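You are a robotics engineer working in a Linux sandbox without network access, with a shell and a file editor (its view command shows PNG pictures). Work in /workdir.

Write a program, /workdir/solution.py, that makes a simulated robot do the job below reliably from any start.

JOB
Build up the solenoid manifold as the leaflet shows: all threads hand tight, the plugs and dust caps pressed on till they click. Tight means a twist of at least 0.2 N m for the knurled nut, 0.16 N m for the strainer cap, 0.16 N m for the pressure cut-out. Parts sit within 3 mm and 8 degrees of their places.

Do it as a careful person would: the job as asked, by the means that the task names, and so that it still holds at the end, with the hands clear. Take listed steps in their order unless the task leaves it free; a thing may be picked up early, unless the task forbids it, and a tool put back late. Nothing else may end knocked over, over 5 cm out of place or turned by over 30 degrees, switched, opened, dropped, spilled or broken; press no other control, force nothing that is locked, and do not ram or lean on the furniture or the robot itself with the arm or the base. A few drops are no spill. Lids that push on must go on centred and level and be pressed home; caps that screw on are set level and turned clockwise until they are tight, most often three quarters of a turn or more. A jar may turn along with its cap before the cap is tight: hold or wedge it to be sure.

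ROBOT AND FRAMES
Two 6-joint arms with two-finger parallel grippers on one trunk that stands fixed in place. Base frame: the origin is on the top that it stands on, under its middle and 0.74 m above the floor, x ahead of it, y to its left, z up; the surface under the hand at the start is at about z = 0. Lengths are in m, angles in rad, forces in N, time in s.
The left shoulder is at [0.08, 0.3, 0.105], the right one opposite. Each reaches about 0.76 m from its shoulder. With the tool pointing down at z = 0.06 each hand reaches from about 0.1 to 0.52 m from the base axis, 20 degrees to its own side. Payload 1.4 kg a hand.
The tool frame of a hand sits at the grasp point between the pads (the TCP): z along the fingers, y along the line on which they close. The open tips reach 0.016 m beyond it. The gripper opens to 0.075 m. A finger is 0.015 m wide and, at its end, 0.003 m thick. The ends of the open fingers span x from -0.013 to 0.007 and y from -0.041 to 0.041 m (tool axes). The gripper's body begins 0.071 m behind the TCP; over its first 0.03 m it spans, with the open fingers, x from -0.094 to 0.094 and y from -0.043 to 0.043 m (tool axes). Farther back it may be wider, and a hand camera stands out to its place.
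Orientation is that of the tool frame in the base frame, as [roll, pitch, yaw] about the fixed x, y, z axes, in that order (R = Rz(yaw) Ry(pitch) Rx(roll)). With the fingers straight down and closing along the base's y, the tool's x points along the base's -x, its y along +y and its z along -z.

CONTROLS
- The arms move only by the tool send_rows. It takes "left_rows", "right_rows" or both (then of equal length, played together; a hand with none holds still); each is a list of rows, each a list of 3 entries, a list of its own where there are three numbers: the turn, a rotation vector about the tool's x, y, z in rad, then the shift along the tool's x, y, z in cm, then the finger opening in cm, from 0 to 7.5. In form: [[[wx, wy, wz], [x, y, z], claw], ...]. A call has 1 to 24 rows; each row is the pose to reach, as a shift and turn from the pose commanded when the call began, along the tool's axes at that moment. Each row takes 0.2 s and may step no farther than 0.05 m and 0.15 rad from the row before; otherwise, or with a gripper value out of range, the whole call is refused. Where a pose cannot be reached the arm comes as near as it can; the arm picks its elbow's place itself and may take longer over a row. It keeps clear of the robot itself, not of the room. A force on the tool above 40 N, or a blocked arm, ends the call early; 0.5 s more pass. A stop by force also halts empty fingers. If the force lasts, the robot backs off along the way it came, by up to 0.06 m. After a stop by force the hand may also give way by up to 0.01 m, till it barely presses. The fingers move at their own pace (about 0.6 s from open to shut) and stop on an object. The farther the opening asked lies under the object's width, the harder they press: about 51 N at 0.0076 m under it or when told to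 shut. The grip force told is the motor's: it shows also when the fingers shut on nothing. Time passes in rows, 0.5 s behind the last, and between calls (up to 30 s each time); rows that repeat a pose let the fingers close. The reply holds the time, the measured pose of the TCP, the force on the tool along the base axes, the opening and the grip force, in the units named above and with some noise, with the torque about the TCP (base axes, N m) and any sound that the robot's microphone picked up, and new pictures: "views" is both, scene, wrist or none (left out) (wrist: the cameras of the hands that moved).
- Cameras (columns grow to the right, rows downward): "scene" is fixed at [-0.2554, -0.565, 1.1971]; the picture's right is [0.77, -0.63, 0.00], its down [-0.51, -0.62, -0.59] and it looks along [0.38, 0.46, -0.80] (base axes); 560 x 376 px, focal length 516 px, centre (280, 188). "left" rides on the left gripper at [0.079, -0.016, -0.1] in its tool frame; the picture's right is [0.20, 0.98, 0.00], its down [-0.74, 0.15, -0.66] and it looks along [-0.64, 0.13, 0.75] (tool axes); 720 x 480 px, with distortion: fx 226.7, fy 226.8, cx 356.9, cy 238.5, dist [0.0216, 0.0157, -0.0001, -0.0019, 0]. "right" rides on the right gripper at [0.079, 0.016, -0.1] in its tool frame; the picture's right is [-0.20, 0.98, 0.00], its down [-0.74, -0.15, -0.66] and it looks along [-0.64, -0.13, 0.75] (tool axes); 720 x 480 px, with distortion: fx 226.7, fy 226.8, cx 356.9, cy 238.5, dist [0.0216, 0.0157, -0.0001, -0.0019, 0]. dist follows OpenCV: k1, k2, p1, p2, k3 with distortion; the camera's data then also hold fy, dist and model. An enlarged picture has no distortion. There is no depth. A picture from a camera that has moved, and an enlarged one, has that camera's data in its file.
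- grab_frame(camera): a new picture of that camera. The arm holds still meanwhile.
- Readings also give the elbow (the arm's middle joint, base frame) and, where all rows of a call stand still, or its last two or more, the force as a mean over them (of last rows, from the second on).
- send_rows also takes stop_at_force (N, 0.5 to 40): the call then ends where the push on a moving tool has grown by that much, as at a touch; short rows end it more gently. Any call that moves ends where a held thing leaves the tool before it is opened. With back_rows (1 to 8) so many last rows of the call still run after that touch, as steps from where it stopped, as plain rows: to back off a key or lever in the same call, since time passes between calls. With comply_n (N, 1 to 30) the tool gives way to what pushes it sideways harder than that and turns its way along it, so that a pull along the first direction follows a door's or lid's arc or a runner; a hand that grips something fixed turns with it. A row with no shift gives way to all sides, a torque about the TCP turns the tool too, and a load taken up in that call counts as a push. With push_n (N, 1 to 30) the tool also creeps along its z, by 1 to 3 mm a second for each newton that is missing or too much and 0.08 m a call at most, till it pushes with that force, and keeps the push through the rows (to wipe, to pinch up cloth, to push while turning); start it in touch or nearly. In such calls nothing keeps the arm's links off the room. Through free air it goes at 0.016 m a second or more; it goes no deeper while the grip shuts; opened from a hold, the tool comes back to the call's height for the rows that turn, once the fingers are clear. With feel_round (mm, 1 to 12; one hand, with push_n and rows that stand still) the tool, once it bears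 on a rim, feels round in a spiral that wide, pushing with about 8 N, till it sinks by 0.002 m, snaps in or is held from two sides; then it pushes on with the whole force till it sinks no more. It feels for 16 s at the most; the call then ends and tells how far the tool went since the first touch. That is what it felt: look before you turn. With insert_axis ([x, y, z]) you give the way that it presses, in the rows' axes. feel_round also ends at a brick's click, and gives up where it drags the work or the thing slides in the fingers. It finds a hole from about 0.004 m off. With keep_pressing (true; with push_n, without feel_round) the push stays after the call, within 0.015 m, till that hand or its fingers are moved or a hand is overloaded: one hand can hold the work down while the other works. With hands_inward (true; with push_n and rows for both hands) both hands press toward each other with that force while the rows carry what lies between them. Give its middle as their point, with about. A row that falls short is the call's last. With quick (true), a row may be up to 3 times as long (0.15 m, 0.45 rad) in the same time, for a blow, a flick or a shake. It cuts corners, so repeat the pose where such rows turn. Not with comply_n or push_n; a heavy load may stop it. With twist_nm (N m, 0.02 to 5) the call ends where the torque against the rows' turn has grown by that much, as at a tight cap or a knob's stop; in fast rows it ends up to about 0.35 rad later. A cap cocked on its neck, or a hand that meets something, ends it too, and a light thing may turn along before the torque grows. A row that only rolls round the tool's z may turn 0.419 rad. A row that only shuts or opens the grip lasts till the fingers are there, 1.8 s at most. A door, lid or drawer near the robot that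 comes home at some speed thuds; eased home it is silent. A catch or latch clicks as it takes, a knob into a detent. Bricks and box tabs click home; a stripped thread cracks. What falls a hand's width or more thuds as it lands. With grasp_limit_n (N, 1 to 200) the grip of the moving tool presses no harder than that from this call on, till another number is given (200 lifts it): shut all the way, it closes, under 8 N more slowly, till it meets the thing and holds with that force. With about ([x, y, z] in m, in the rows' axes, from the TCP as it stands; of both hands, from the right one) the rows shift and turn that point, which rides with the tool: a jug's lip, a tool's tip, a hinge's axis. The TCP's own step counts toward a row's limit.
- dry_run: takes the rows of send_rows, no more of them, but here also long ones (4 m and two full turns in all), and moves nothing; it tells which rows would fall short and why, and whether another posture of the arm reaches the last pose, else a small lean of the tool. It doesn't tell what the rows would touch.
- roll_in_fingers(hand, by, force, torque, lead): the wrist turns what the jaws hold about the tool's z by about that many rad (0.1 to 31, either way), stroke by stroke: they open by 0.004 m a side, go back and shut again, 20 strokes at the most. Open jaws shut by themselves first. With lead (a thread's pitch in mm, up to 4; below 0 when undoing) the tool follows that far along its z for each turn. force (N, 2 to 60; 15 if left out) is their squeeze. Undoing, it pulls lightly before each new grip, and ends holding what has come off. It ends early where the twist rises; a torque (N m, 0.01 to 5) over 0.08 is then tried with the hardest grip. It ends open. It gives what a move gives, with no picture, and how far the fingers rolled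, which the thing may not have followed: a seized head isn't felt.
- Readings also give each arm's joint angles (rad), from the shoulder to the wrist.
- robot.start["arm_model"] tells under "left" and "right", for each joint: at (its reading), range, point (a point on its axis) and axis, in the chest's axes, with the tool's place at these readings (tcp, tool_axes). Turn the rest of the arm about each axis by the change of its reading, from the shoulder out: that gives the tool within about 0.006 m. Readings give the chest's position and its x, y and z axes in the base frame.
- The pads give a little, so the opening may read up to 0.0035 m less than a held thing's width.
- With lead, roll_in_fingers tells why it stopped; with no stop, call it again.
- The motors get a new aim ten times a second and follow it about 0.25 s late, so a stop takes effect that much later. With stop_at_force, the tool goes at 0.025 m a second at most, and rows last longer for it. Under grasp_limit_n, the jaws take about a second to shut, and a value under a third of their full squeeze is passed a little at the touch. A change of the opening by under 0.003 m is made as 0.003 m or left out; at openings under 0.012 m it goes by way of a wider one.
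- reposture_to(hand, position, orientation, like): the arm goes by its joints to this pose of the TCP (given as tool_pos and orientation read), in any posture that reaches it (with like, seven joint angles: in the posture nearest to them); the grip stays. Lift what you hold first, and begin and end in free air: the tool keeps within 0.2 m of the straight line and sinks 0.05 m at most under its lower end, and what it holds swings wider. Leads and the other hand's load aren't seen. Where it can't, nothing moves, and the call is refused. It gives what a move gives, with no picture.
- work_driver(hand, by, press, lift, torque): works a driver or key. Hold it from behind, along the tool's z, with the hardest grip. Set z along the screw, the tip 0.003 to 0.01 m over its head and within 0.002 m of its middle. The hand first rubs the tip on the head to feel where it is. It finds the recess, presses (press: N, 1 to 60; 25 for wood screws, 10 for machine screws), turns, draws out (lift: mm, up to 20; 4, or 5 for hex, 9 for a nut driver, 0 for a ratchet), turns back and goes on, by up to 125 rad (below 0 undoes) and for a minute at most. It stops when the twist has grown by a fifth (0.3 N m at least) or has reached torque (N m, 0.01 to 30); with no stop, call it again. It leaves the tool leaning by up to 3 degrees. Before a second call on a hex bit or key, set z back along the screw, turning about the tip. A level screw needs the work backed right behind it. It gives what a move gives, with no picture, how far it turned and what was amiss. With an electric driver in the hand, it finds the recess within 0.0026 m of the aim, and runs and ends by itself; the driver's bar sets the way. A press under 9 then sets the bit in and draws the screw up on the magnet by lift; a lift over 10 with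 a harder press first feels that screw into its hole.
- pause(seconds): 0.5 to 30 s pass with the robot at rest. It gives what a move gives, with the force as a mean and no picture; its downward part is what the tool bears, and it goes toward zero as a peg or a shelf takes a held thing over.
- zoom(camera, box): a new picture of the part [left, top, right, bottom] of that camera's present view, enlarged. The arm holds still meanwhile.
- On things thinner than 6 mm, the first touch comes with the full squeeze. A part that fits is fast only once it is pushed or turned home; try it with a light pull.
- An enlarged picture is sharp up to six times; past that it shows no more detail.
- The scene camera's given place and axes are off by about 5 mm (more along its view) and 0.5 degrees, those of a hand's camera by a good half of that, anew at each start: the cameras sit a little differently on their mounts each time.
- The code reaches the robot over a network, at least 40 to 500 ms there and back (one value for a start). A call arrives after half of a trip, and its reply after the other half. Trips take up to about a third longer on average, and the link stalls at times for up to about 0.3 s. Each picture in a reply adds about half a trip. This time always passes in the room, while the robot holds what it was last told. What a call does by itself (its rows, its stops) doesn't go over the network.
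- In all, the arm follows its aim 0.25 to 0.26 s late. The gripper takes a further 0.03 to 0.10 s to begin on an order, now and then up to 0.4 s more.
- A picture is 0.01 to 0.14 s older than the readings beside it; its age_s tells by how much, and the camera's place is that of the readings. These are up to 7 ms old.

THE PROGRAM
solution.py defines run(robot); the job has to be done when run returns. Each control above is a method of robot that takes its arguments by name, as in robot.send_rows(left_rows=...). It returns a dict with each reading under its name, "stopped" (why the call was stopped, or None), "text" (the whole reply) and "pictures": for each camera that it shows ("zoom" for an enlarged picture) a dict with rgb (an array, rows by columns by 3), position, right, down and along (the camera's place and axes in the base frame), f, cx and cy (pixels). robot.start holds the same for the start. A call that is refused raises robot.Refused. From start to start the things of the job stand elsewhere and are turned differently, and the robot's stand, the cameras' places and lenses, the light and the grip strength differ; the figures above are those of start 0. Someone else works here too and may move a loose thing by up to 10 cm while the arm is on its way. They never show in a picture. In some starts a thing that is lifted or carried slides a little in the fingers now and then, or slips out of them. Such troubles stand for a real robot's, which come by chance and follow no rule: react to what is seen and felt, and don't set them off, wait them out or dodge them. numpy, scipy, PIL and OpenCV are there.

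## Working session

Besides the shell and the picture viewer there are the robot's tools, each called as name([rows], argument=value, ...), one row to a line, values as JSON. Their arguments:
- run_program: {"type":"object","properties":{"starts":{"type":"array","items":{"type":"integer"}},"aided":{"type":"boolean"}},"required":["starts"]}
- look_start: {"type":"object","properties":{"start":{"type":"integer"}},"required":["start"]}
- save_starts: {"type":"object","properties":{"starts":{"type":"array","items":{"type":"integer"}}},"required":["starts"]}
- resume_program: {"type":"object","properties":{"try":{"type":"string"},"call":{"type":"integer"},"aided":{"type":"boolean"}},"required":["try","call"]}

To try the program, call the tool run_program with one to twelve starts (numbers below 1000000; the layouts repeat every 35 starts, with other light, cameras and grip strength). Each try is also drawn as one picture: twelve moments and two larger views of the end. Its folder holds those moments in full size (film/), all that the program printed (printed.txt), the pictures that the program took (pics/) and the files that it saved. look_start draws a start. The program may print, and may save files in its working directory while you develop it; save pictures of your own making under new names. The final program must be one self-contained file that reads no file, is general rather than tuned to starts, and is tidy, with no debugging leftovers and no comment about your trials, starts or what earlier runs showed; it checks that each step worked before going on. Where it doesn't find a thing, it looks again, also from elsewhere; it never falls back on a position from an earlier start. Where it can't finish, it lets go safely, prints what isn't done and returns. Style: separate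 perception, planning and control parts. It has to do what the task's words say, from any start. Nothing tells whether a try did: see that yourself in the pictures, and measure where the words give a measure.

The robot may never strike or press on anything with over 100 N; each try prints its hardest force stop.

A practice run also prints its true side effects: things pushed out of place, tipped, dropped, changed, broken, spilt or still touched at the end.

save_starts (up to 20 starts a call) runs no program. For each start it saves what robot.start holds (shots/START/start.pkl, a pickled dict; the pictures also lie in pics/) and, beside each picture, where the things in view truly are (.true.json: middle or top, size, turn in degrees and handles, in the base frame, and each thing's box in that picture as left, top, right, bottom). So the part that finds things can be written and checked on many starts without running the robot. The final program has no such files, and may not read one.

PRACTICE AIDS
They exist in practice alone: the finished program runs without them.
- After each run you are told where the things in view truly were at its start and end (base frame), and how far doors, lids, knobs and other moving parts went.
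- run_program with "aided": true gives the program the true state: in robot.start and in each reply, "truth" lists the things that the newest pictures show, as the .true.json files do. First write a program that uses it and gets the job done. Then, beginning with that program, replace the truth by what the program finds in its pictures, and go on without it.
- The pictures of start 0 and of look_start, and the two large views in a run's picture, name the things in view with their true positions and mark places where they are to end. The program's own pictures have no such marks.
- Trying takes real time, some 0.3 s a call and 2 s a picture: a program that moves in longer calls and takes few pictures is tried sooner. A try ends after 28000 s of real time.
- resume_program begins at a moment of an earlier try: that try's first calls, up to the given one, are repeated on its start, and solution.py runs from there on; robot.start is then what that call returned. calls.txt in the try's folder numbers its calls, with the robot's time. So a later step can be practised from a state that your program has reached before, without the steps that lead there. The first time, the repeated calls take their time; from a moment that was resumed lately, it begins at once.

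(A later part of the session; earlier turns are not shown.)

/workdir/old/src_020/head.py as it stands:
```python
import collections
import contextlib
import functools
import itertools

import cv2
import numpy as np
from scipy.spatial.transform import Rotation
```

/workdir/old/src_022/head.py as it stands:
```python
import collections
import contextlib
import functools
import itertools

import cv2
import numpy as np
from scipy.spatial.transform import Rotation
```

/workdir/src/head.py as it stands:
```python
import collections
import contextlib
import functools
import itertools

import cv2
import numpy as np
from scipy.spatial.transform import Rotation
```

```bash
cd /workdir && cat src/f_world.py src/g_finder.py
```

```text
# =====================================================================================================================
# Perception: what is known of the bench, and how pictures add to it
# =====================================================================================================================

SIDES = ("left", "right")
KINDS = list(dict.fromkeys(step.kind for step in STEPS))


def other_side(side):
    return SIDES[side == "left"]


class Thing:
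    """Something with a pose in the belief, relative to its parent: "bench", "manifold", a hand, or None if unknown.

    A part on the manifold knows the step that put it there, and one in a hand how wide it is between the fingers."""

    def __init__(self, shape, kind=None):
        self.shape, self.kind, self.parent = shape, kind, None
        self.last_place = self.step = self.grasp_width = None


class World:
    """The robot's state and all things, as far as they have been found."""

    def __init__(self, start):
        self.belief = Belief()
        self.models = {side: ArmModel(self.belief, side, start) for side in SIDES}
        self.joints, self.gaps = {}, {}
        self.read(start)
        self.scene_camera = View(start["pictures"]["scene"]).camera
        self.belief.put("scene", self.scene_camera, spread_of(np.array([5, 5, 10]) * MM, 0.5 * DEG, self.scene_camera))
        self.manifold, self.leaflet = Thing(MANIFOLD), Thing(LEAFLET)
        self.parts = [Thing(step.kind.shape, step.kind) for step in STEPS]

    def read(self, reply):
        for side in SIDES:
            self.joints[side] = self.models[side].chain.joints_at(tool_reading(reply, side))
            self.gaps[side] = reply[side + "_grip_width"]

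    def origin(self, parent):
        if parent in SIDES:
            return self.models[parent].tool(self.joints[parent])
        return self.pose(self.manifold) if parent == "manifold" else Uncertain(np.eye(4))

    def pose(self, thing):
        return self.origin(thing.parent) @ self.belief.pose(thing)

    def frame(self, thing):
        return self.pose(thing).frame

    def middle(self, thing):
        return apply(self.frame(thing), thing.shape.middle)

    def put(self, thing, parent, frame, spread, step=None):
        """Says where a thing is, relative to its parent."""
        thing.parent, thing.step = parent, step
        self.belief.put(thing, frame, spread)

    def attach(self, part, hold):
        """Notes that a hand has gripped a part; the pads centre and square it."""
        deviation = self.origin(hold.side).inverse() @ self.pose(part) @ Uncertain(hold.spin @ hold.grasp.frame)
        free = np.array([1, 0, 1, 0, 1, 0])
        held = Uncertain(nudged(np.eye(4), free * difference(deviation.frame, np.eye(4))),
                         free[:, None] * deviation.slope) @ Uncertain(inv(hold.grasp.frame))
        part.parent, part.step, part.grasp_width = hold.side, None, hold.grasp.width
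        self.belief.put(part, held.frame, grip_spread(held.frame, 0.7 * MM, 2 * DEG), held.slope)

    def mount(self, part, step, doubt):
        """Notes that a part is on a step's seat, with a doubt (m) about its height."""
        spread = spread_of([0.6 * MM, 0.6 * MM, doubt], np.array([1, 1, 0.3 if part.kind.turned else 3]) * DEG)
        self.put(part, "manifold", self.seat_on_manifold(step, step.seat), spread, step)

    def lose(self, part):
        part.last_place, part.parent, part.step = self.middle(part) * (1, 1, 0), None, None

    def held(self, side):
        return next((part for part in self.parts if part.parent == side), None)

    def mounted(self, step):
        return next((part for part in self.parts if part.step is step), None)

    def missing(self):
        return [part for part in self.parts if part.parent is None]

    def loose(self, place, within=np.inf):
        """The parts that lie on the bench within a distance of a place, the nearest first."""
        apart = {part: np.linalg.norm((self.middle(part) - place)[:2]) for part in self.parts if part.parent == "bench"}
        return sorted((part for part in apart if apart[part] < within), key=apart.get)

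    def seat_on_manifold(self, step, height):
        """The pose on the manifold of a part that is over its seat with its foot at a height (mm)."""
        base = np.eye(4)
        if step.base and self.mounted(step.base):
            coil = self.belief.values[self.mounted(step.base)]
            base = pose(coil[:3, 3] * (1, 1, 0), heading(coil[:, 0]) * Z)
        elif step.base:
            base = self.seat_on_manifold(step.base, 0)
        return base @ pose(np.array([*step.place, height]) * MM)

    def seat(self, step, height):
        return self.frame(self.manifold) @ self.seat_on_manifold(step, height)

    def standing(self, without=None):
        """The robot's parts that never move, without one side's pedestal if asked."""
        return [Body(MAST, np.eye(4)), *[Body(FOOT_PLATE, model.foot) for model in self.models.values()],
                *[Body(PEDESTAL, model.foot) for side, model in self.models.items() if side != without]]

    def arm_bodies(self, side, joints=None):
        model = self.models[side]
        links, tools = model.links((self.joints[side] if joints is None else joints)[None])
        return [*[Body(shape, links[0, link]) for link, shape in LIMB_SHAPES.items()], Body(HAND, tools[0]),
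                Body(finger_shape(round(self.gaps[side] / MM, 1)), tools[0])]

    def bodies(self, without=None):
        """How everything but the arms looks."""
        bodies = [Body(thing.shape, self.frame(thing)) for thing in (self.manifold, self.leaflet, *self.parts)
                  if thing.parent and thing is not without]
        if self.manifold.parent:
            bodies += [Body(shape, self.frame(self.manifold)) for shape in (HOLDER, BACKGROUND, FLOOR)]
        return bodies + self.standing()

    def hulls(self, side=None, without=None):
        """The room that the parts take up, without what one hand holds."""
        return [Body(part.kind.hull, self.frame(part)) for part in self.parts
                if part.parent not in (None, side) and part is not without]

    def fixtures(self):
        """The room that the manifold and what stands round it take up."""
        if not self.manifold.parent:
            return [Body(UNEXPLORED, np.eye(4))]
        frame = self.frame(self.manifold)
        leaflet = (LEAFLET_HULL, self.frame(self.leaflet)) if self.leaflet.parent else (LEAFLET_ROOM, frame @ LEAFLET_PLACE)
        return [Body(*leaflet), *[Body(shape, frame) for shape in (MANIFOLD, HOLDER, BACKGROUND)]]

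    def obstacles(self, side, without=None, parked=False):
        """What an arm has to keep clear of, with the other arm where it is or where it parks."""
        return [*self.hulls(side, without), *self.fixtures(), *self.standing(side),
                *self.arm_bodies(other_side(side), PARKED if parked else None)]

    def tool_doubt(self, side):
        """The standard deviation (m) of where a hand is among the things."""
        tool = self.pose(self.manifold).inverse() @ self.origin(side) if self.manifold.parent else self.origin(side)
        return np.sqrt(np.trace(self.belief.spread(tool)[:3, :3]))


def model_error(view, frame, shape):
    """The covariance of the error that an imperfect model leaves in a fit: mostly along the line of sight."""
    offset = apply(frame, shape.middle) - frame[:3, 3]
    sight = frame[:3, 3] + offset - view.eye
    share, turn = (0.008, 0.8 * DEG) if shape.radius < 0.06 else (0.0015, 0.08 * DEG)
    across = 0.1 * MM + 0.2 / view.scale(view.eye + sight)
    return spread_of([across, across, across + share * np.linalg.norm(sight)], turn,
                     pose(turn=turn_between(Z, unit(sight))), offset)


def resting_spread(frame, kind, shift=30 * MM, turn=20 * DEG, flat=True):
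    """The covariance of the pose of a part that rests on a level surface, or leans on something if not flat."""
    rise, tilt = (0.3 * MM, 0.3 * DEG) if flat else (2 * MM, 14 * DEG)
    turns = [tilt, tilt, turn]
    if kind.turned:
        turns[2 if abs(frame[2, 2]) > 0.7 else 0] = 0.3 * DEG
    return spread_of([shift, shift, rise], turns, pose(turn=heading(frame[:, 2]) * Z), frame[:3, :3] @ kind.hull.middle)


def grip_spread(frame, shift, turn):
    """The covariance of the pose of a part in the hand, which can slide and swivel between the pads."""
    return spread_of([shift, 0.15 * MM, shift], [0.5 * DEG, turn, 0.5 * DEG], about=TIP / 2 * Z - frame[:3, 3])


def resting_frames(kind, place, rests, pace=15):
    """The poses in which a part can rest at a place."""
    return [pose(place, yaw * DEG * Z) @ rest for rest in rests
            for yaw in ([0] if kind.turned and abs(rest[2, 2]) > 0.99 else range(0, 360, pace))]


class Eyes:
    """Takes pictures and brings what they show into the belief."""

    def __init__(self, robot, world):
        self.robot, self.world, self.belief = robot, world, world.belief
        self.lenses = {name: View(picture) for name, picture in robot.start["pictures"].items()}

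    def camera(self, name, joints=None):
        if name == "scene":
            return self.belief.pose("scene")
        return self.world.models[name].camera(self.world.joints[name] if joints is None else joints)

    def take(self, name, point=None, span=None):
        """A picture from a camera: all that it sees, or a span (m) about a point."""
        lens = self.lenses[name]
        lens.camera, centre, size = self.camera(name).frame, lens.size / 2, lens.size * 1.0
        if point is not None:
            size *= np.clip(span * lens.scale(point) / size[0], 1 / 6, 1)
            centre = np.clip(lens.project(point), size / 2, lens.size - size / 2)
        return self.zoom(name, centre - size / 2, centre + size / 2)

    def tiles(self, name, count):
        """Enlarged pictures, count by count, that cover all that a camera sees."""
        size = self.lenses[name].size / count
        return [self.zoom(name, size * cell, size * cell + size) for cell in itertools.product(range(count), repeat=2)]

    def zoom(self, name, low, high):
        reply = self.robot.zoom(camera=name, box=[round(float(edge), 3) for edge in (*low, *high)])
        return self.adopt(name, reply["pictures"]["zoom"])

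    def adopt(self, name, picture):
        view = View(picture)
        view.name, view.joints = name, None
        if name == "scene":
            view.aim = inv(self.world.scene_camera) @ view.camera
        else:
            model = self.world.models[name]
            view.joints = self.world.joints[name]
            view.aim = inv(model.chain.forward(view.joints) @ model.mount) @ view.camera
            model.forget(view.joints)
        self.refresh(view)
        view.weigh_wood(self.world.bodies(), self.lenses[name].wood)
        self.lenses[name].wood = 0.7 * self.lenses[name].wood + 0.3 * view.wood
        return view

    def viewpoint(self, view):
        return self.camera(view.name, view.joints) @ Uncertain(view.aim)

    def refresh(self, view):
        view.camera = self.viewpoint(view).frame
        view.robot = [body for side in SIDES for body in self.world.arm_bodies(side)
                      if side != view.name or body.shape not in (HAND, LIMB_SHAPES[4])]
        if view.name in SIDES:
            view.robot.append(Body(PALM, self.world.origin(view.name).frame))

    def expectation(self, view, locate):
        """A function that gives a pose as it would appear if the view's camera were where it is now thought to be."""
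        camera = Uncertain(view.camera)
        return lambda: camera @ (self.viewpoint(view).inverse() @ locate())

    def doubt(self, view, thing):
        """How far (m) from its expected place a thing may appear."""
        spread = self.belief.spread(self.expectation(view, lambda: self.world.pose(thing))())
        return 3 * np.sqrt(np.trace(spread[:3, :3]))

    def measure(self, view, shape, locate, others, least, starts=(None,), retries=0):
        """Fits a shape to the view near the pose that locate() gives, and takes that in if it fits well enough."""
        self.refresh(view)
        predict = self.expectation(view, locate)
        body = Body(shape, predict().frame)
        floor = model_error(view, body.frame, shape)
        spread = self.belief.spread(predict()) + floor
        reach = np.clip(2.5 * np.sqrt(np.trace(spread[:3, :3])) * view.scale(body.middle), 6, 50)
        best = best_fit(view, body, others, spread, reach, least + 0.1, starts, retries)
        step = difference(best.frame, body.frame)
        surprise = step @ np.linalg.solve(spread, step)
        self.note(view, shape, best, step, surprise)
        if best.quality < least or best.count < 30 or surprise > 40:
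            return False
        soften = np.linalg.inv(np.eye(6) + best.information @ floor)
        self.belief.observe(predict, best.frame, soften @ best.information, soften @ np.linalg.solve(spread, step))
        self.refresh(view)
        return True

    def note(self, *what):
        pass

    def measure_thing(self, view, thing, least=0.4, **options):
        return self.measure(view, thing.shape, lambda: self.world.pose(thing), self.world.bodies(thing), least, **options)

    def measure_fingers(self, view):
        """Learns how a hand's camera sits from the fingers in its picture."""
        shape, side = finger_shape(round(self.world.gaps[view.name] / MM, 1)), view.name
        self.refresh(view)
        return self.measure(view, shape, lambda: self.world.origin(side), [], 0.45, retries=5)

    def find_manifold(self, view):
        """Looks for the manifold anywhere that it can stand before the robot."""
        matches = []
        for y in (-0.2, 0, 0.2):
            frames = [pose((0.35, y, 0), yaw * DEG * Z) for yaw in range(-120, -59, 5)]
            if view.inside(view.project(frames[0][:3, 3]), -40):
                matches += match(view, MANIFOLD, frames, self.world.bodies(), 0.13)[:2]
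        for found in sorted(matches, key=lambda found: -found.gain)[:3]:
            self.world.put(self.world.manifold, "bench", found.frame, spread_of([0.03, 0.03, 0], [0, 0, 6 * DEG]))
            if self.measure_thing(view, self.world.manifold, 0.45, starts=[None, found.frame], retries=4):
                return True
            self.world.manifold.parent = None
        return False

    def find_leaflet(self, view):
        world = self.world
        world.put(world.leaflet, "manifold", LEAFLET_PLACE, spread_of([60 * MM, 15 * MM, 4 * MM], [DEG, 0, 3 * DEG]))
        frame = world.frame(world.leaflet)
        starts = [frame @ pose((x * MM, y * MM, 0)) for x in range(-90, 91, 30) for y in (-10, 10)]
        if not self.measure_thing(view, world.leaflet, 0.5, starts=starts):
            world.leaflet.parent = None
        return world.leaflet.parent is not None
# =====================================================================================================================
# Perception: finding the parts
# =====================================================================================================================

CELL = 3 * MM
GRID = np.stack(np.meshgrid(np.arange(-0.15, 0.8, CELL), np.arange(-0.9, 0.9, CELL), indexing="ij"), -1)
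GRID = np.dstack([GRID, np.full(GRID.shape[:2], 12 * MM)])

# The merit is the area (square mm) whose colour a part explains, and the quality the share of its edges that is seen.
Sighting = collections.namedtuple("Sighting", "view kind frame flat merit quality fitted", defaults=[0, None])


class Finder:
    """Tells which part lies where, and keeps track of how much of the bench has been looked at."""

    def __init__(self, eyes):
        self.eyes, self.world = eyes, eyes.world
        self.unseen, self.disproved = np.ones(GRID.shape[:2], bool), []

    def restart(self):
        self.unseen[:] = True

    def spots(self, centre):
        """The middles of the stretches of bench that no picture has shown, large ones near a centre first."""
        world, points = self.world, GRID.reshape(-1, 3) + 8 * MM * Z
        local = apply(inv(world.frame(world.manifold)), points)
        free = clearances([*world.hulls(), *world.fixtures(), *world.standing()], points, np.zeros(len(points)), 0.01)
        likely = (free > 4 * MM) & (np.abs(local[:, :2] - (0, -0.03)) < (0.65, 0.35)).all(1)
        likely = np.float32(likely * np.exp(-np.linalg.norm(points - centre, axis=1) / 0.2)).reshape(GRID.shape[:2])
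        while (wide := cv2.erode(likely * self.unseen, np.ones((5, 5)))).any():
            spot = GRID.reshape(-1, 3)[(cv2.GaussianBlur(wide, (0, 0), 0.04 / CELL) * (wide > 0)).argmax()]
            yield spot
            self.unseen &= np.linalg.norm(GRID - spot, axis=-1) > 0.04

    def floors(self, points):
        """The height of what lies under each point: the bench, the manifold's plate or the holder."""
        local = apply(inv(self.world.frame(self.world.manifold)), points)
        return np.max([(solid.middle[2] + solid.half[2]) * (np.abs(local - solid.middle) < solid.half)[:, :2].all(1)
                       for solid in (MANIFOLD.solids[0], HOLDER.solids[0])], axis=0)

    def hovering(self, kind, frame):
        """How far a part in a pose would be over what lies under it."""
        corners = apply(frame, kind.hull.corners)
        return (corners[:, 2] - self.floors(0.85 * corners + 0.15 * corners.mean(0))).min()

    def crowded(self, points, without, within):
        """Whether any of the points is that near to something which a part could lean or lie on."""
        bodies = [*self.world.hulls(without=without), *self.world.fixtures()]
        return clearances(bodies, points, np.zeros(len(points)), within).min() < within

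    def blots(self, view):
        """Places in a view whose colour nothing known explains, each with the colours that are found there."""
        pixels = view.project(GRID)
        distance = np.linalg.norm(GRID - view.eye, axis=-1)
        inside = view.inside(pixels) & ((GRID - view.eye) @ view.camera[:3, 2] > 0.03)
        behind, depth = np.full(inside.shape, ANY), np.zeros(inside.shape)
        depth[inside], behind[inside], _ = cast([*self.world.bodies(), *view.robot], view.eye, view.rays(pixels[inside]))
        suits = np.zeros((ANY + 1, *inside.shape), np.float32)
        suits[:, inside] = view.suits(slice(None), pixels[inside])
        known = np.max([suits[c] * cv2.dilate(np.uint8(behind == c), np.ones((3, 3))) for c in np.unique(behind)], axis=0)
        clear = inside & (depth > distance - 0.01) & (view.f / distance > 450)
        self.unseen &= ~cv2.erode(np.uint8(clear), np.ones((5, 5))).astype(bool)
        colours = sorted({kind.colour for kind in KINDS})
        maps = np.array([cv2.GaussianBlur(suits[c] * (1 - known), (0, 0), 6 * MM / CELL) for c in colours])
        strength = maps.max(0)
        peaks = (strength == cv2.dilate(strength, np.ones((9, 9)))) & (strength > 0.15) & (depth > distance - 0.06)
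        peaks = sorted(map(tuple, np.argwhere(peaks)), key=lambda peak: -strength[peak])[:20]
        return [(GRID[peak], [c for c, level in zip(colours, maps) if level[peak] > 0.4 * strength[peak]])
                for peak in peaks]

    def guesses(self, view, place, kind, rests, levels, others, reach):
        """Sightings by colour alone, for ways of resting on levels near a place; the best first."""
        sightings = []
        for rest, level in itertools.product(rests, levels):
            centre = view.on_plane(view.project(place), level + apply(rest, kind.hull.middle)[2])[0]
            found = match(view, kind.shape, resting_frames(kind, (*centre[:2], level), [rest]), others, reach)[0]
            merit = found.gain * found.quality * (found.quality > 0.5 and found.shown > 0.45)
            sightings.append(Sighting(view, kind, found.frame, rests is kind.rests, merit))
        return sorted(sightings, key=lambda found: -found.merit)

    def judged(self, guess, without, perched):
        """A guess fitted to the edges, with less credit for a pose that is unusual or that the part could not keep."""
        view, kind, frame = guess[:3]
        spread = (resting_spread(frame, kind, 4 * MM, flat=guess.flat) + model_error(view, frame, kind.shape)
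                  + spread_of(1.5 * MM, 0.5 * DEG))
        centre = pose(apply(frame, kind.hull.middle))
        starts = [centre @ pose(turn=swing * DEG * Z) @ inv(centre) @ frame for swing in (0, -5, 5)]
        found = best_fit(view, Body(kind.shape, frame), self.world.bodies(without), spread, 12, 0.65, starts, 2)
        if guess.flat:
            swing = rotvec(found.frame @ inv(frame))[2]
            frame = pose(found.frame[:3, 3] * (1, 1, 0) + frame[2, 3] * Z, rot(swing * Z) @ frame[:3, :3])
        else:
            sight = unit(apply(found.frame, kind.hull.middle) - view.eye)
            frame = shifted(found.frame, -sight / sight[2] * (not perched) * self.hovering(kind, found.frame))
        usual = guess.flat and abs(frame[2, 2] - kind.rests[0][2, 2]) < 0.1 and abs(frame[2, 1]) < 0.1
        borne = perched or abs(self.hovering(kind, frame)) < 2 * MM
        core = apply(frame, 0.6 * kind.hull.corners + 0.4 * kind.hull.middle)
        doubts = (0.06 + 40 / guess.merit) * (not usual) + 0.15 * (not borne) + 0.3 * self.crowded(core, without, 0.1 * MM)
        return guess._replace(frame=frame, quality=(found.quality - doubts) * (found.count > 30), fitted=found.frame)

    def identify(self, view, place, kinds, reach, without=None, perched=False):
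        """The part that best explains the picture near a place; a perched one may lie on top of something."""
        others, levels = self.world.bodies(without), set(self.floors(place + 0.02 * np.array([X, Y, -X, -Y, 0 * Z])))
        levels |= {0.025, 0.04, 0.055} if perched and self.crowded(place[None], without, 0.03) else set()

        def best_of(guesses):
            return max((self.judged(guess, without, perched) for guess in guesses[:8] if guess.merit > 0.5 * guesses[0].merit),
                       key=lambda found: found.quality)

        guesses = max((self.guesses(view, place, kind, kind.rests, levels, others, max(reach, 0.8 * kind.shape.radius))
                       for kind in kinds), key=lambda guesses: guesses[0].merit)
        if guesses[0].merit < 60:
            return guesses[0]
        best = best_of(guesses)
        if best.quality < 0.55:
            corners = apply(best.frame, best.kind.hull.corners)
            guesses = self.guesses(view, corners.mean(0), best.kind, best.kind.leanings, [corners[:, 2].min()], others, reach)
            if guesses[0].merit > best.merit * 0.8:
                best = max(best, best_of(guesses), key=lambda found: found.quality)
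        return best

    def register(self, part, sighting):
        """Takes a sighting as a part's pose."""
        self.world.put(part, "bench", sighting.frame, resting_spread(sighting.frame, part.kind, flat=sighting.flat))
        if not self.eyes.measure_thing(sighting.view, part, 0.35, starts=[sighting.fitted]):
            part.parent = None
        return part.parent is not None

    def taken(self, place):
        return clearances(self.world.hulls(), place[None], np.zeros(1), 0.01)[0] < 5 * MM

    def detect(self, views, perched=False):
        """Looks for the missing parts in views that their cameras still have; the best explanations go first."""
        wanted, places, sightings = {part.kind.colour for part in self.world.missing()}, [], []
        for view in views:
            for place, colours in self.blots(view):
                passed = places + (self.disproved if view.name == "scene" else [])
                if (wanted.intersection(colours) and not self.taken(place)
                        and all(np.linalg.norm((place - other)[:2]) > 0.015 for other in passed)):
                    places.append(place)
                    near = view if view.scale(place) > 1500 else self.eyes.take(view.name, place, 0.2)
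                    kinds = [kind for kind in KINDS if kind.colour in colours]
                    sightings.append(self.identify(near, place, kinds, 0.018, perched=perched))
        for found in sorted(sightings, key=lambda found: -found.merit * found.quality):
            part = next((part for part in self.world.missing() if part.kind is found.kind), None)
            middle = apply(found.frame, found.kind.hull.middle)
            if found.merit > 70 and not self.taken(middle):
                if not (part and found.quality > (0.45 if perched else 0.55) and self.register(part, found)):
                    self.unseen |= np.linalg.norm((GRID - middle)[..., :2], axis=-1) < 0.03

    def confirm(self, view, part):
        """Finds a loose part afresh near where it is thought to be; one that is not there counts as missing."""
        middle, reach = self.world.middle(part), np.clip(self.eyes.doubt(view, part), 0.012, 0.03)
        perched = self.hovering(part.kind, self.world.frame(part)) > 0.01
        found = self.identify(view, middle, [part.kind], reach, part, perched)
        self.world.lose(part)
        if found.quality > 0.33 and self.register(part, found):
            return True
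        self.disproved.append(middle)
        return False

    def absent(self, view, part):
        """Whether a view plainly shows that a part is not where it is thought to be."""
        self.eyes.refresh(view)
        return presence(view, Body(part.shape, self.world.frame(part)), self.world.bodies(part)) < -0.2

    def check(self, view, part, **options):
        """Measures a part where it is thought to be and tells whether that worked; an absent one counts as missing."""
        if self.eyes.measure_thing(view, part, 0.45, **options):
            return True
        if self.absent(view, part):
            self.world.lose(part)
        return False

    def confirm_mounted(self, view, part):
        """Measures a part on its seat, or higher up where it may have stuck."""
        world, step = self.world, part.step
        self.eyes.measure_thing(view, world.manifold)
        if self.eyes.measure_thing(view, part, 0.45, retries=6):
            return True
        world.mount(part, step, 30 * MM)
        starts = [world.seat(step, height) for height in np.arange(step.seat, step.mouth + 5, 6)]
        if self.eyes.measure_thing(view, part, 0.55, starts=starts):
            return True
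        world.mount(part, step, 4 * MM)
        return False

    def confirm_held(self, view, part):
        """Measures how a part sits in the hand, also if it has slid there."""
        if self.eyes.measure_thing(view, part, 0.55):
            return True
        frame = self.world.belief.values[part]
        self.world.put(part, part.parent, frame, grip_spread(frame, 4 * MM, 8 * DEG))
        return self.eyes.measure_thing(view, part, 0.3, retries=8)
```

```bash
cd /workdir && grep -n "####\|TROUBLE\|^==\|  plan\|SEATED\|^##" runs/023_start6/log.txt | cut -c1-220 | head -90
```

```text
36:== search {} ['mesh strainer', 'red dust cap', 'blue dust cap', 'strainer cap', 'pressure cut-out', 'seal ring', 'seal ring', 'seal ring', 'blue coil', 'green coil', 'red coil', 'knurled nut', 'knurled nut', 'knurled 
184:== searched; missing []
185:#### step 6 seal ring 117s
186:  plan seal ring cpu 0.1 r(0.273 0.162) t15 o9 c2.1 | r(0.336 -0.173) t14 o4 c3.0
187:== inspect seal ring [276.7 162.3   4. ] 117s
196:  plan seal ring cpu 0.2 r(0.277 0.161) t15 o9 c1.4 | r(0.337 -0.173) t14 o4 c3.0
197:== grasp seal ring [280.6 161.1   4. ] 136s
202:!! TROUBLE the seal ring has moved < grasp < bring < do < _subset < run < <module> < _run_code < _run_module_as_main
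203:  plan seal ring cpu 0.2 r(0.283 0.156) t7 o9 c1.2 | r(0.338 -0.174) t7 o4 c2.7
204:== inspect seal ring [284.5 155.6   4. ] 139s
210:  plan seal ring cpu 0.2 r(0.280 0.156) t7 o9 c1.4 | r(0.338 -0.174) t7 o4 c2.6
211:== grasp seal ring [281.8 155.8   4. ] 141s
235:  plan seal ring cpu 0.1 r(0.339 -0.175) t6 o4 c2.7
236:== carry seal ring [284.4 152.   47.6] 162s
244:== fit_on seal ring [ 345.2 -169.7  119.7] 166s
278:== looks_seated seal ring [ 340.4 -176.1   52.1] 193s
282:  SEATED seal ring True [-71.5   0.1  46.7] [ 0.2 -0.1 -0. ] sd 1.4 TRUTH seal ring [0.342, -0.173, 0.052] y-11.0 t0 [0.048, 0.056]
283:#### done seal ring True cpu 5
284:#### step 9 blue coil 193s
285:  plan blue coil cpu 0.0 r(0.299 0.065) t0 o9 c1.5 | r(0.340 -0.176) t0 o4 c1.2
286:== inspect blue coil [311.6  76.4  20. ] 193s
293:  plan blue coil cpu 0.0 r(0.298 0.065) t0 o9 c0.9 | r(0.340 -0.176) t0 o4 c1.3
294:== grasp blue coil [310.4  75.9  20.1] 203s
317:  plan blue coil cpu 0.0 r(0.340 -0.177) t0 o4 c1.0
318:== carry blue coil [310.9  74.3  57.5] 222s
327:== fit_on blue coil [ 321.4 -175.3  136. ] 229s
365:== looks_seated blue coil [ 323.7 -178.9   76. ] 258s
369:  SEATED blue coil True [-71.9   0.3  54.7] [ 0.2  0.6 -0. ] sd 1.2 TRUTH seal ring [0.342, -0.173, 0.052] y-11.0 t0 [0.048, 0.056] ; valve coil [0.326, -0.176, 0.076] y-80.0 t0 [0.056, 0.096]
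370:#### done blue coil True cpu 5
371:#### step 12 knurled nut 258s
372:  plan knurled nut cpu 1.6 
373:== make_room knurled nut [ 268.6 -420.6    8. ] 258s
374:== inspect knurled nut [ 268.6 -420.6    8. ] 258s
380:  plan knurled nut cpu 1.6 
381:!! TROUBLE no hand can get at the knurled nut and bring it to its place < next_hold < bring < do < _subset < run < <module> < _run_code < _run_module_as_main
382:  plan knurled nut cpu 1.7 
383:== make_room knurled nut [ 267.4 -421.6    8. ] 263s
384:== inspect knurled nut [ 267.4 -421.6    8. ] 263s
390:  plan knurled nut cpu 1.6 
391:!! TROUBLE no hand can get at the knurled nut and bring it to its place < next_hold < bring < do < _subset < run < <module> < _run_code < _run_module_as_main
392:  plan knurled nut cpu 1.6 
393:== make_room knurled nut [ 267.5 -421.     8. ] 268s
394:== inspect knurled nut [ 267.5 -421.     8. ] 268s
400:  plan knurled nut cpu 1.6 
401:!! TROUBLE no hand can get at the knurled nut and bring it to its place < next_hold < bring < do < _subset < run < <module> < _run_code < _run_module_as_main
402:  plan knurled nut cpu 1.6 
403:== make_room knurled nut [ 267.  -420.5    8. ] 274s
404:== inspect knurled nut [ 267.  -420.5    8. ] 274s
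410:  plan knurled nut cpu 1.6 
411:!! TROUBLE no hand can get at the knurled nut and bring it to its place < next_hold < bring < do < _subset < run < <module> < _run_code < _run_module_as_main
412:  plan knurled nut cpu 1.6 
413:== make_room knurled nut [ 267.  -420.2    8. ] 279s
414:== inspect knurled nut [ 267.  -420.2    8. ] 279s
420:  plan knurled nut cpu 1.6 
421:!! TROUBLE no hand can get at the knurled nut and bring it to its place < next_hold < bring < do < _subset < run < <module> < _run_code < _run_module_as_main
422:  plan knurled nut cpu 1.6 
423:== make_room knurled nut [ 266.9 -420.     8. ] 284s
424:== inspect knurled nut [ 266.9 -420.     8. ] 284s
430:  plan knurled nut cpu 1.6 
431:!! TROUBLE no hand can get at the knurled nut and bring it to its place < next_hold < bring < do < _subset < run < <module> < _run_code < _run_module_as_main
432:  plan knurled nut cpu 1.6 
433:== make_room knurled nut [ 267.3 -419.3    8. ] 290s
434:== inspect knurled nut [ 267.3 -419.3    8. ] 290s
440:  plan knurled nut cpu 1.6 
441:!! TROUBLE no hand can get at the knurled nut and bring it to its place < next_hold < bring < do < _subset < run < <module> < _run_code < _run_module_as_main
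442:  plan knurled nut cpu 1.5 
443:== make_room knurled nut [ 267.1 -419.2    8. ] 295s
444:== inspect knurled nut [ 267.1 -419.2    8. ] 295s
450:  plan knurled nut cpu 1.6 
451:!! TROUBLE no hand can get at the knurled nut and bring it to its place < next_hold < bring < do < _subset < run < <module> < _run_code < _run_module_as_main
452:  plan knurled nut cpu 1.6 
453:== make_room knurled nut [ 267.2 -418.7    8. ] 300s
454:== inspect knurled nut [ 267.2 -418.7    8. ] 300s
460:  plan knurled nut cpu 1.5 
461:!! TROUBLE no hand can get at the knurled nut and bring it to its place < next_hold < bring < do < _subset < run < <module> < _run_code < _run_module_as_main
462:  plan knurled nut cpu 1.5 
463:== make_room knurled nut [ 267.2 -418.6    8. ] 305s
464:== inspect knurled nut [ 267.2 -418.6    8. ] 305s
470:  plan knurled nut cpu 1.5 
471:!! TROUBLE no hand can get at the knurled nut and bring it to its place < next_hold < bring < do < _subset < run < <module> < _run_code < _run_module_as_main
472:  plan knurled nut cpu 1.5 
473:== make_room knurled nut [ 267.1 -418.5    8. ] 310s
474:== inspect knurled nut [ 267.1 -418.5    8. ] 310s
480:  plan knurled nut cpu 1.5 
481:!! TROUBLE no hand can get at the knurled nut and bring it to its place < next_hold < bring < do < _subset < run < <module> < _run_code < _run_module_as_main
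482:  plan knurled nut cpu 1.6 
483:== make_room knurled nut [ 267.  -418.5    8. ] 316s
484:== inspect knurled nut [ 267.  -418.5    8. ] 316s
490:  plan knurled nut cpu 1.5 
491:!! TROUBLE no hand can get at the knurled nut and bring it to its place < next_hold < bring < do < _subset < run < <module> < _run_code < _run_module_as_main
```

```bash
cd /workdir && cat dev/lib2.py dev/survey.py; grep -n "####\|TROUBLE\|^==\|  plan\|SEATED\|^##" runs/023_start0/log.txt | cut -c1-200 | sed -n 1,60p; nproc
```

```text
import sys,pickle,time,json,glob,os
sys.path.insert(0,'/workdir/tools')
from mont import mont
for _f in ['src/head.py']+sorted(glob.glob('src/[a-z]_*.py',root_dir='/workdir')): exec(compile(open('/workdir/'+_f).read(),_f,'exec'))
exec(open('/workdir/dev/ba1.py').read())
_STAGES = {}
def _survey(self):
    self.scout.prepare()
    _STAGES["prepared"] = snapshot(self.world); say("#### prepared %.0fs cpu %.0f" % (self.scout.robot.clock, time.process_time()))
    print("prepared %.0fs missing" % self.scout.robot.clock, [p.kind.name for p in self.world.missing()])
    w = self.world
    if w.leaflet.parent:
        self.scout.eyes.take("scene", apply(w.frame(w.leaflet), LEAFLET.middle), 0.5)
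    done = set()
    for step in STEPS:
        parts = [p for p in w.loose(w.seat(step, 0)[:3, 3]) if p.kind is step.kind and p not in done]
        if not parts: continue
        part = parts[0]; done.add(part)
        try:
            holds = Router(w, part).plan(step)
            self.scout.inspect(part, holds[0] if holds else None)
        except Trouble as t: pass
    _STAGES["inspected"] = snapshot(self.world)
    pickle.dump(_STAGES, open("stages.pkl", "wb"))
    print("inspected; missing", [p.kind.name for p in self.world.missing()])
Job.build = _survey
Job.finish = lambda self: None
42:== search {} ['mesh strainer', 'red dust cap', 'blue dust cap', 'strainer cap', 'pressure cut-out', 'seal ring', 'seal ring', 'seal ring', 'blue coil', 'green coil', 'red coil', 'knurled nut', 'knu
131:== searched; missing []
132:#### step 6 seal ring 45s
133:  plan seal ring cpu 1.3 l(0.221 0.170) t-6 o9 c1.5 | l(0.337 0.239) t-7 o4 c1.9
134:== inspect seal ring [221.9 168.8   4. ] 45s
141:  plan seal ring cpu 1.2 l(0.220 0.170) t-6 o9 c1.1 | l(0.337 0.239) t-7 o4 c1.9
142:== grasp seal ring [221.4 168.8   4. ] 89s
163:  plan seal ring cpu 2.0 l(0.226 0.173) t-6 o9 c1.0 | l(0.227 0.172) t-7 o9 c0.7 | l(0.337 0.239) t-7 o4 c1.9
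164:== carry seal ring [220.8 169.7  45.5] 107s
169:== set_down seal ring [229.1 169.8  48.7] 110s
177:  plan seal ring cpu 1.0 l(0.227 0.172) t-7 o9 c0.9 | l(0.337 0.239) t-7 o4 c1.9
178:== inspect seal ring [228. 171.   4.] 118s
185:  plan seal ring cpu 1.0 l(0.227 0.172) t-6 o9 c1.0 | l(0.337 0.239) t-7 o4 c1.9
186:== grasp seal ring [227.8 170.7   4. ] 120s
218:  plan seal ring cpu 1.9 l(0.227 0.172) t-6 o9 c0.5 | l(0.227 0.172) t-7 o9 c0.7 | l(0.337 0.239) t-7 o4 c1.9
219:== carry seal ring [226.7 172.9  45.8] 146s
224:== set_down seal ring [228.4 171.4  46.9] 149s
232:  plan seal ring cpu 1.1 l(0.227 0.172) t-7 o9 c0.9 | l(0.337 0.239) t-7 o4 c1.9
233:== inspect seal ring [228. 171.   4.] 157s
240:  plan seal ring cpu 1.1 l(0.227 0.172) t-6 o9 c1.0 | l(0.337 0.239) t-7 o4 c1.9
241:== grasp seal ring [228.3 171.1   4. ] 160s
263:  plan seal ring cpu 2.2 l(0.227 0.172) t-6 o9 c1.0 | l(0.227 0.172) t-7 o9 c0.7 | l(0.337 0.239) t-7 o4 c1.9
264:== carry seal ring [226.8 172.3  43.8] 178s
269:== set_down seal ring [228.3 170.9  45.7] 182s
277:  plan seal ring cpu 1.2 l(0.227 0.172) t-7 o9 c0.9 | l(0.337 0.239) t-7 o4 c1.9
278:== inspect seal ring [228. 171.   4.] 190s
285:  plan seal ring cpu 1.1 l(0.227 0.172) t-6 o9 c1.0 | l(0.337 0.239) t-7 o4 c1.9
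286:== grasp seal ring [228.6 171.    4. ] 193s
305:  plan seal ring cpu 0.1 l(0.336 0.239) t-6 o4 c1.6
306:== carry seal ring [227.3 171.9  46.4] 209s
314:== fit_on seal ring [340.7 237.1 123. ] 211s
354:== looks_seated seal ring [338.2 239.5  52.1] 240s
358:  SEATED seal ring True [-71.6  -0.1  48.9] [-0.2  0.1  0. ] sd 1.0 TRUTH seal ring [0.338, 0.239, 0.052] y129.0 t0 [0.048, 0.056]
359:#### done seal ring True cpu 24
360:#### step 9 blue coil 240s
361:  plan blue coil cpu 0.0 l(0.191 0.246) t0 o9 c1.0 | l(0.338 0.239) t0 o4 c0.7
362:== inspect blue coil [174.7 244.6  20. ] 240s
369:  plan blue coil cpu 0.0 l(0.190 0.246) t0 o9 c0.5 | l(0.338 0.239) t0 o4 c0.8
370:== grasp blue coil [174.1 244.3  20.1] 244s
389:  plan blue coil cpu 0.0 l(0.338 0.240) t0 o4 c0.8
390:== carry blue coil [173.  244.2  61. ] 259s
398:== fit_on blue coil [322.  239.8 133.2] 262s
436:== looks_seated blue coil [321.5 241.4  76. ] 288s
440:  SEATED blue coil True [-72.1   0.1  56.4] [ 0.5 -0.  -0.1] sd 1.2 TRUTH seal ring [0.338, 0.239, 0.052] y129.0 t0 [0.048, 0.056] ; valve coil [0.321, 0.241, 0.076] y-97.0 t0 [0.056, 0.096]
441:#### done blue coil True cpu 5
442:#### step 12 knurled nut 288s
443:  plan knurled nut cpu 1.1 
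444:== make_room knurled nut [457.3  31.4   8. ] 288s
445:== inspect knurled nut [457.3  31.4   8. ] 288s
452:  plan knurled nut cpu 1.2 
453:== clear red dust cap [458.  96.   8.] 294s
454:  plan red dust cap cpu 0.6 l(0.456 0.098) t-15 o9 c1.0 | l(0.458 0.173) t-14 o9 c0.5
455:== inspect red dust cap [458.  96.   8.] 294s
462:  plan red dust cap cpu 0.6 l(0.455 0.098) t-15 o9 c0.5 | l(0.456 0.170) t-14 o9 c0.5
463:== grasp red dust cap [457.2  96.2   8. ] 298s
484:  plan red dust cap cpu 0.5 
485:!! TROUBLE no hand can get at the red dust cap and bring it to its place < next_hold < bring < clear < make_room < next_hold < bring < do < _subset < run < <module> < _run_code < _run_m
487:  plan red dust cap cpu 0.4 
488:!! TROUBLE no hand can get at the red dust cap and bring it to its place < next_hold < bring < clear < make_room < next_hold < bring < do < _subset < run < <module> < _run_code < _run_m
490:  plan red dust cap cpu 0.4 
2
```

```bash
cd /workdir && sed -n 463,487p runs/023_start0/log.txt | cut -c1-200; sed -n 142,163p runs/023_start0/log.txt | cut -c1-200; cat src/e_belief.py | sed -n 60,136p
```

```text
== grasp red dust cap [457.2  96.2   8. ] 298s
[193 301s] send l 3 {'grasp_limit_n': 50} gap 39.8 g 0.2 F [-1.9, 2.5, -0.9] T [-0.03, -0.02, 0.01]  
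    arrive [-4. -3. -1.  0. -6. -8.] cpu 0.0
[194] zoom left
    fit left red dust cap q0.75 n170 s0.5 | -0.2 0.3 0.3 -0.2 -0.3 0.0
[195 303s] send l 5  gap 39.8 g 0.0 F [0.9, -0.3, 0.4] T [0.01, 0.03, -0.01]  
    miss 1.0 0.2 3.5 -0.3 -0.1 -0.3
[196 305s] send l 4  gap 39.8 g 0.0 F [0.6, -0.8, 0.3] T [0.01, -0.01, -0.01]  
    miss 0.2 -0.4 -1.6 0.2 -0.2 0.1
[197] zoom left
    fit left red dust cap q0.74 n162 s1.1 | -0.6 0.1 0.0 -0.2 -0.3 0.0
[198 307s] send l 3  gap 39.8 g 0.1 F [-1.6, 0.8, 0.1] T [0.01, 0.02, -0.01]  
    miss -0.9 0.3 -1.7 0.2 0.3 0.1
[199 308s] send l 5  gap 39.8 g 0.1 F [-2.0, 1.6, -0.4] T [-0.05, -0.01, -0.03]  
    miss 1.0 -0.3 2.3 -0.1 -0.3 0.2
[200 310s] send l 4  gap 39.8 g 0.0 F [-0.9, 1.0, 1.2] T [0.01, 0.01, 0.02]  
    miss -0.4 0.1 -0.4 -0.1 -0.3 -0.1
[201 311s] send l 1 {'grasp_limit_n': 35} gap 21.0 g 33.9 F [0.1, 0.2, 0.1] T [-0.02, 0.02, 0.03]  
[202 313s] send l 6  gap 21.0 g 33.7 F [-0.1, 0.3, -0.8] T [-0.01, -0.04, 0.02]  
    miss -2.1 1.4 -6.1 0.5 1.1 0.1
[203 314s] send l 1 {'grasp_limit_n': 35} gap 21.0 g 33.8 F [-0.4, -0.3, -1.9] T [0.01, -0.01, 0.0]  
  plan red dust cap cpu 0.5 
!! TROUBLE no hand can get at the red dust cap and bring it to its place < next_hold < bring < clear < make_room < next_hold < bring < do < _subset < run < <module> < _run_code < _run_m
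[204 316s] send l 1 {'grasp_limit_n': 35} gap 21.0 g 33.7 F [-1.1, 0.3, -0.9] T [0.01, -0.01, -0.01]  
  plan red dust cap cpu 0.4 
== grasp seal ring [221.4 168.8   4. ] 89s
[60 93s] send l 6 {'grasp_limit_n': 50} gap 41.0 g 0.1 F [0.9, 0.3, 1.4] T [0.04, 0.02, 0.02]  
    arrive [ 2. -1. -3.  2.  4.  0.] cpu 0.1
[61] zoom left
    fit left seal ring q0.68 n249 s1.4 | 0.6 0.5 0.0 0.1 -0.1 0.1
[62 96s] send l 6  gap 41.0 g 0.1 F [-0.5, -1.5, 0.9] T [0.04, 0.01, 0.03]  
    miss -0.1 0.0 1.6 -0.0 -0.3 -0.1
[63] zoom left
    fit left seal ring q0.65 n243 s0.3 | 0.0 0.3 0.2 -0.1 -0.2 -0.0
[64 97s] send l 3  gap 41.0 g 0.0 F [-1.1, -0.6, 0.1] T [-0.01, -0.04, 0.01]  
    miss 0.3 -0.4 -1.1 -0.2 -0.0 -0.0
[65 99s] send l 4  gap 41.0 g 0.0 F [-0.4, 0.0, 0.9] T [0.03, 0.03, 0.04]  
    miss -0.0 -0.3 2.0 0.1 0.2 -0.0
[66 100s] send l 4  gap 41.0 g 0.1 F [-0.2, 1.3, 0.6] T [0.0, 0.02, -0.01]  
    miss -0.8 -0.2 -0.1 0.1 0.2 -0.0
[67 102s] send l 3  gap 41.0 g 0.1 F [-0.2, -0.6, 0.3] T [-0.03, 0.04, -0.01]  
    miss 0.1 -0.1 -1.1 0.0 0.1 -0.0
[68 104s] send l 1 {'grasp_limit_n': 5} gap 21.0 g 4.1 F [-0.2, -1.0, 0.2] T [0.0, -0.03, 0.02]  
[69 106s] send l 6  gap 21.0 g 4.2 F [-0.1, 0.3, -1.3] T [-0.03, -0.03, -0.03]  
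    miss -0.8 0.7 -3.5 0.1 0.1 -0.2
[70 107s] send l 1 {'grasp_limit_n': 5} gap 21.0 g 3.9 F [0.5, 1.0, -1.5] T [-0.01, -0.04, -0.02]  
  plan seal ring cpu 2.0 l(0.226 0.173) t-6 o9 c1.0 | l(0.227 0.172) t-7 o9 c0.7 | l(0.337 0.239) t-7 o4 c1.9
        self.covariance -= gain @ information @ shared.T
        self.covariance = (self.covariance + self.covariance.T) / 2


class ArmModel:
    """Where an arm truly is for given joint readings: offsets, gearing, sag, a displaced foot, and a local slack."""

    MIDDLE = np.array([0, 0.5, 1.2, 1.0, np.pi / 2, 0])
    MASSES = [(1, 1.5, (20, 0, 237)), (2, 1.0, (-10, 0, 490)), (3, 0.45, (-60, 0, 650)), (4, 0.4, (-40, 0, 723)),
              (5, 0.75, (-31, 0, 769))]
    OFFSET = np.diag([0.015, 0.015, 0.03, 0.07, 0.05, 0.05]) ** 2
    SLACK = spread_of(0.6 * MM, 0.2 * DEG)

    def __init__(self, belief, side, start):
        self.belief, self.side = belief, side
        self.chain = Chain(start["arm_model"][side], np.array(start["chest position"]))
        self.foot = pose([*self.chain.base, 0])
        self.mount = inv(tool_reading(start, side)) @ View(start["pictures"][side]).camera
        self.camera_y = round(self.mount[1, 3] / MM)
        self.last_seen = self.chain.joints_at(tool_reading(start, side))
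        for name, value, spread in (
                ("offset", np.zeros(6), self.OFFSET), ("gearing", np.zeros(6), np.eye(6) * 0.006 ** 2),
                ("sag", np.array([0, 1, 1, 6, 6, 6]) * 1e-3, np.diag(np.array([0.01, 1, 1, 5, 5, 5]) * 1e-3) ** 2),
                ("slack", np.eye(4), self.SLACK), ("mount", self.mount, spread_of(3 * MM, 0.25 * DEG))):
            belief.put((side, name), value, spread)
        # The finger tips start within millimetres of their reading: the foot makes up for what the offsets shift them.
        shift = np.diag([1, 1, 1, 0, 0, 0]) @ self.chain.jacobian(self.last_seen) @ belief.slope((side, "offset"))
        belief.put((side, "foot"), self.foot, spread_of(4.5 * MM, 0.5 * DEG), -shift)

    def entry(self, name):
        return self.belief.values[self.side, name]

    def weights(self, joints):
        """The torque that gravity puts on each joint, for rows of joint angles."""
        links, chain = self.chain.links(joints), self.chain
        points = np.einsum("nkij,kj->nki", links[..., :3, :3], chain.points) + links[..., :3, 3]
        axes, torques = np.einsum("nkij,kj->nki", links[..., :3, :3], chain.axes), np.zeros((len(joints), 6))
        for link, mass, place in self.MASSES:
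            arms = (links[:, link] @ self.foot @ np.r_[np.array(place) * MM, 1])[:, None, :3] - points
            torques[:, :link + 1] += 9.81 * mass * (axes[..., 1] * arms[..., 0] - axes[..., 0] * arms[..., 1])[:, :link + 1]
        return torques

    def error(self, joints):
        return (self.entry("offset") + self.entry("gearing") * (joints - self.MIDDLE)
                + self.entry("sag") * self.weights(joints))

    def links(self, joints):
        """For rows of readings, the true poses of the links about the foot, and of the tool."""
        links = self.entry("foot") @ inv(self.foot) @ self.chain.links(joints + self.error(joints))
        return links @ self.foot, links[:, 5] @ self.chain.tool @ self.entry("slack")

    def tool(self, joints):
        """The tool's true pose at a reading."""
        true = joints + self.error(joints[None])[0]
        slopes = [self.belief.slope((self.side, name)) * np.reshape(factor, (-1, 1)) for name, factor in
                  (("offset", 1), ("gearing", joints - self.MIDDLE), ("sag", self.weights(joints[None])))]
        reach = Uncertain(inv(self.foot) @ self.chain.forward(true), self.chain.jacobian(true) @ sum(slopes))
        return self.belief.pose((self.side, "foot")) @ reach @ self.belief.pose((self.side, "slack"))

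    def camera(self, joints):
        return self.tool(joints) @ self.belief.pose((self.side, "mount"))

    def inverse(self, tools):
        """The readings at which the tool truly has these poses, and the room that they leave to the limits."""
        joints, room = self.chain.inverse(self.foot @ inv(self.entry("foot")) @ tools @ inv(self.entry("slack")))
        near = np.flatnonzero(room > 0)
        joints[near] -= self.error(joints[near] - self.entry("offset"))
        room[near] = np.minimum(room[near], self.chain.room(joints[near]))
        return joints, room

    def forget(self, joints):
        """The slack that was learnt in one posture holds only near it, and the offsets creep as the arm moves."""
        moved = np.linalg.norm((joints - self.last_seen) * [1, 1, 1, 1, 1, 0.5])
        key, kept, self.last_seen = (self.side, "slack"), np.exp(-moved / 1.2), joints
        self.belief.loosen((self.side, "offset"), 0.0025 * moved * self.OFFSET)
        self.belief.put(key, nudged(np.eye(4), kept * difference(self.entry("slack"), np.eye(4))),
                        (1 - kept ** 2) * self.SLACK, kept * self.belief.slope(key))
```

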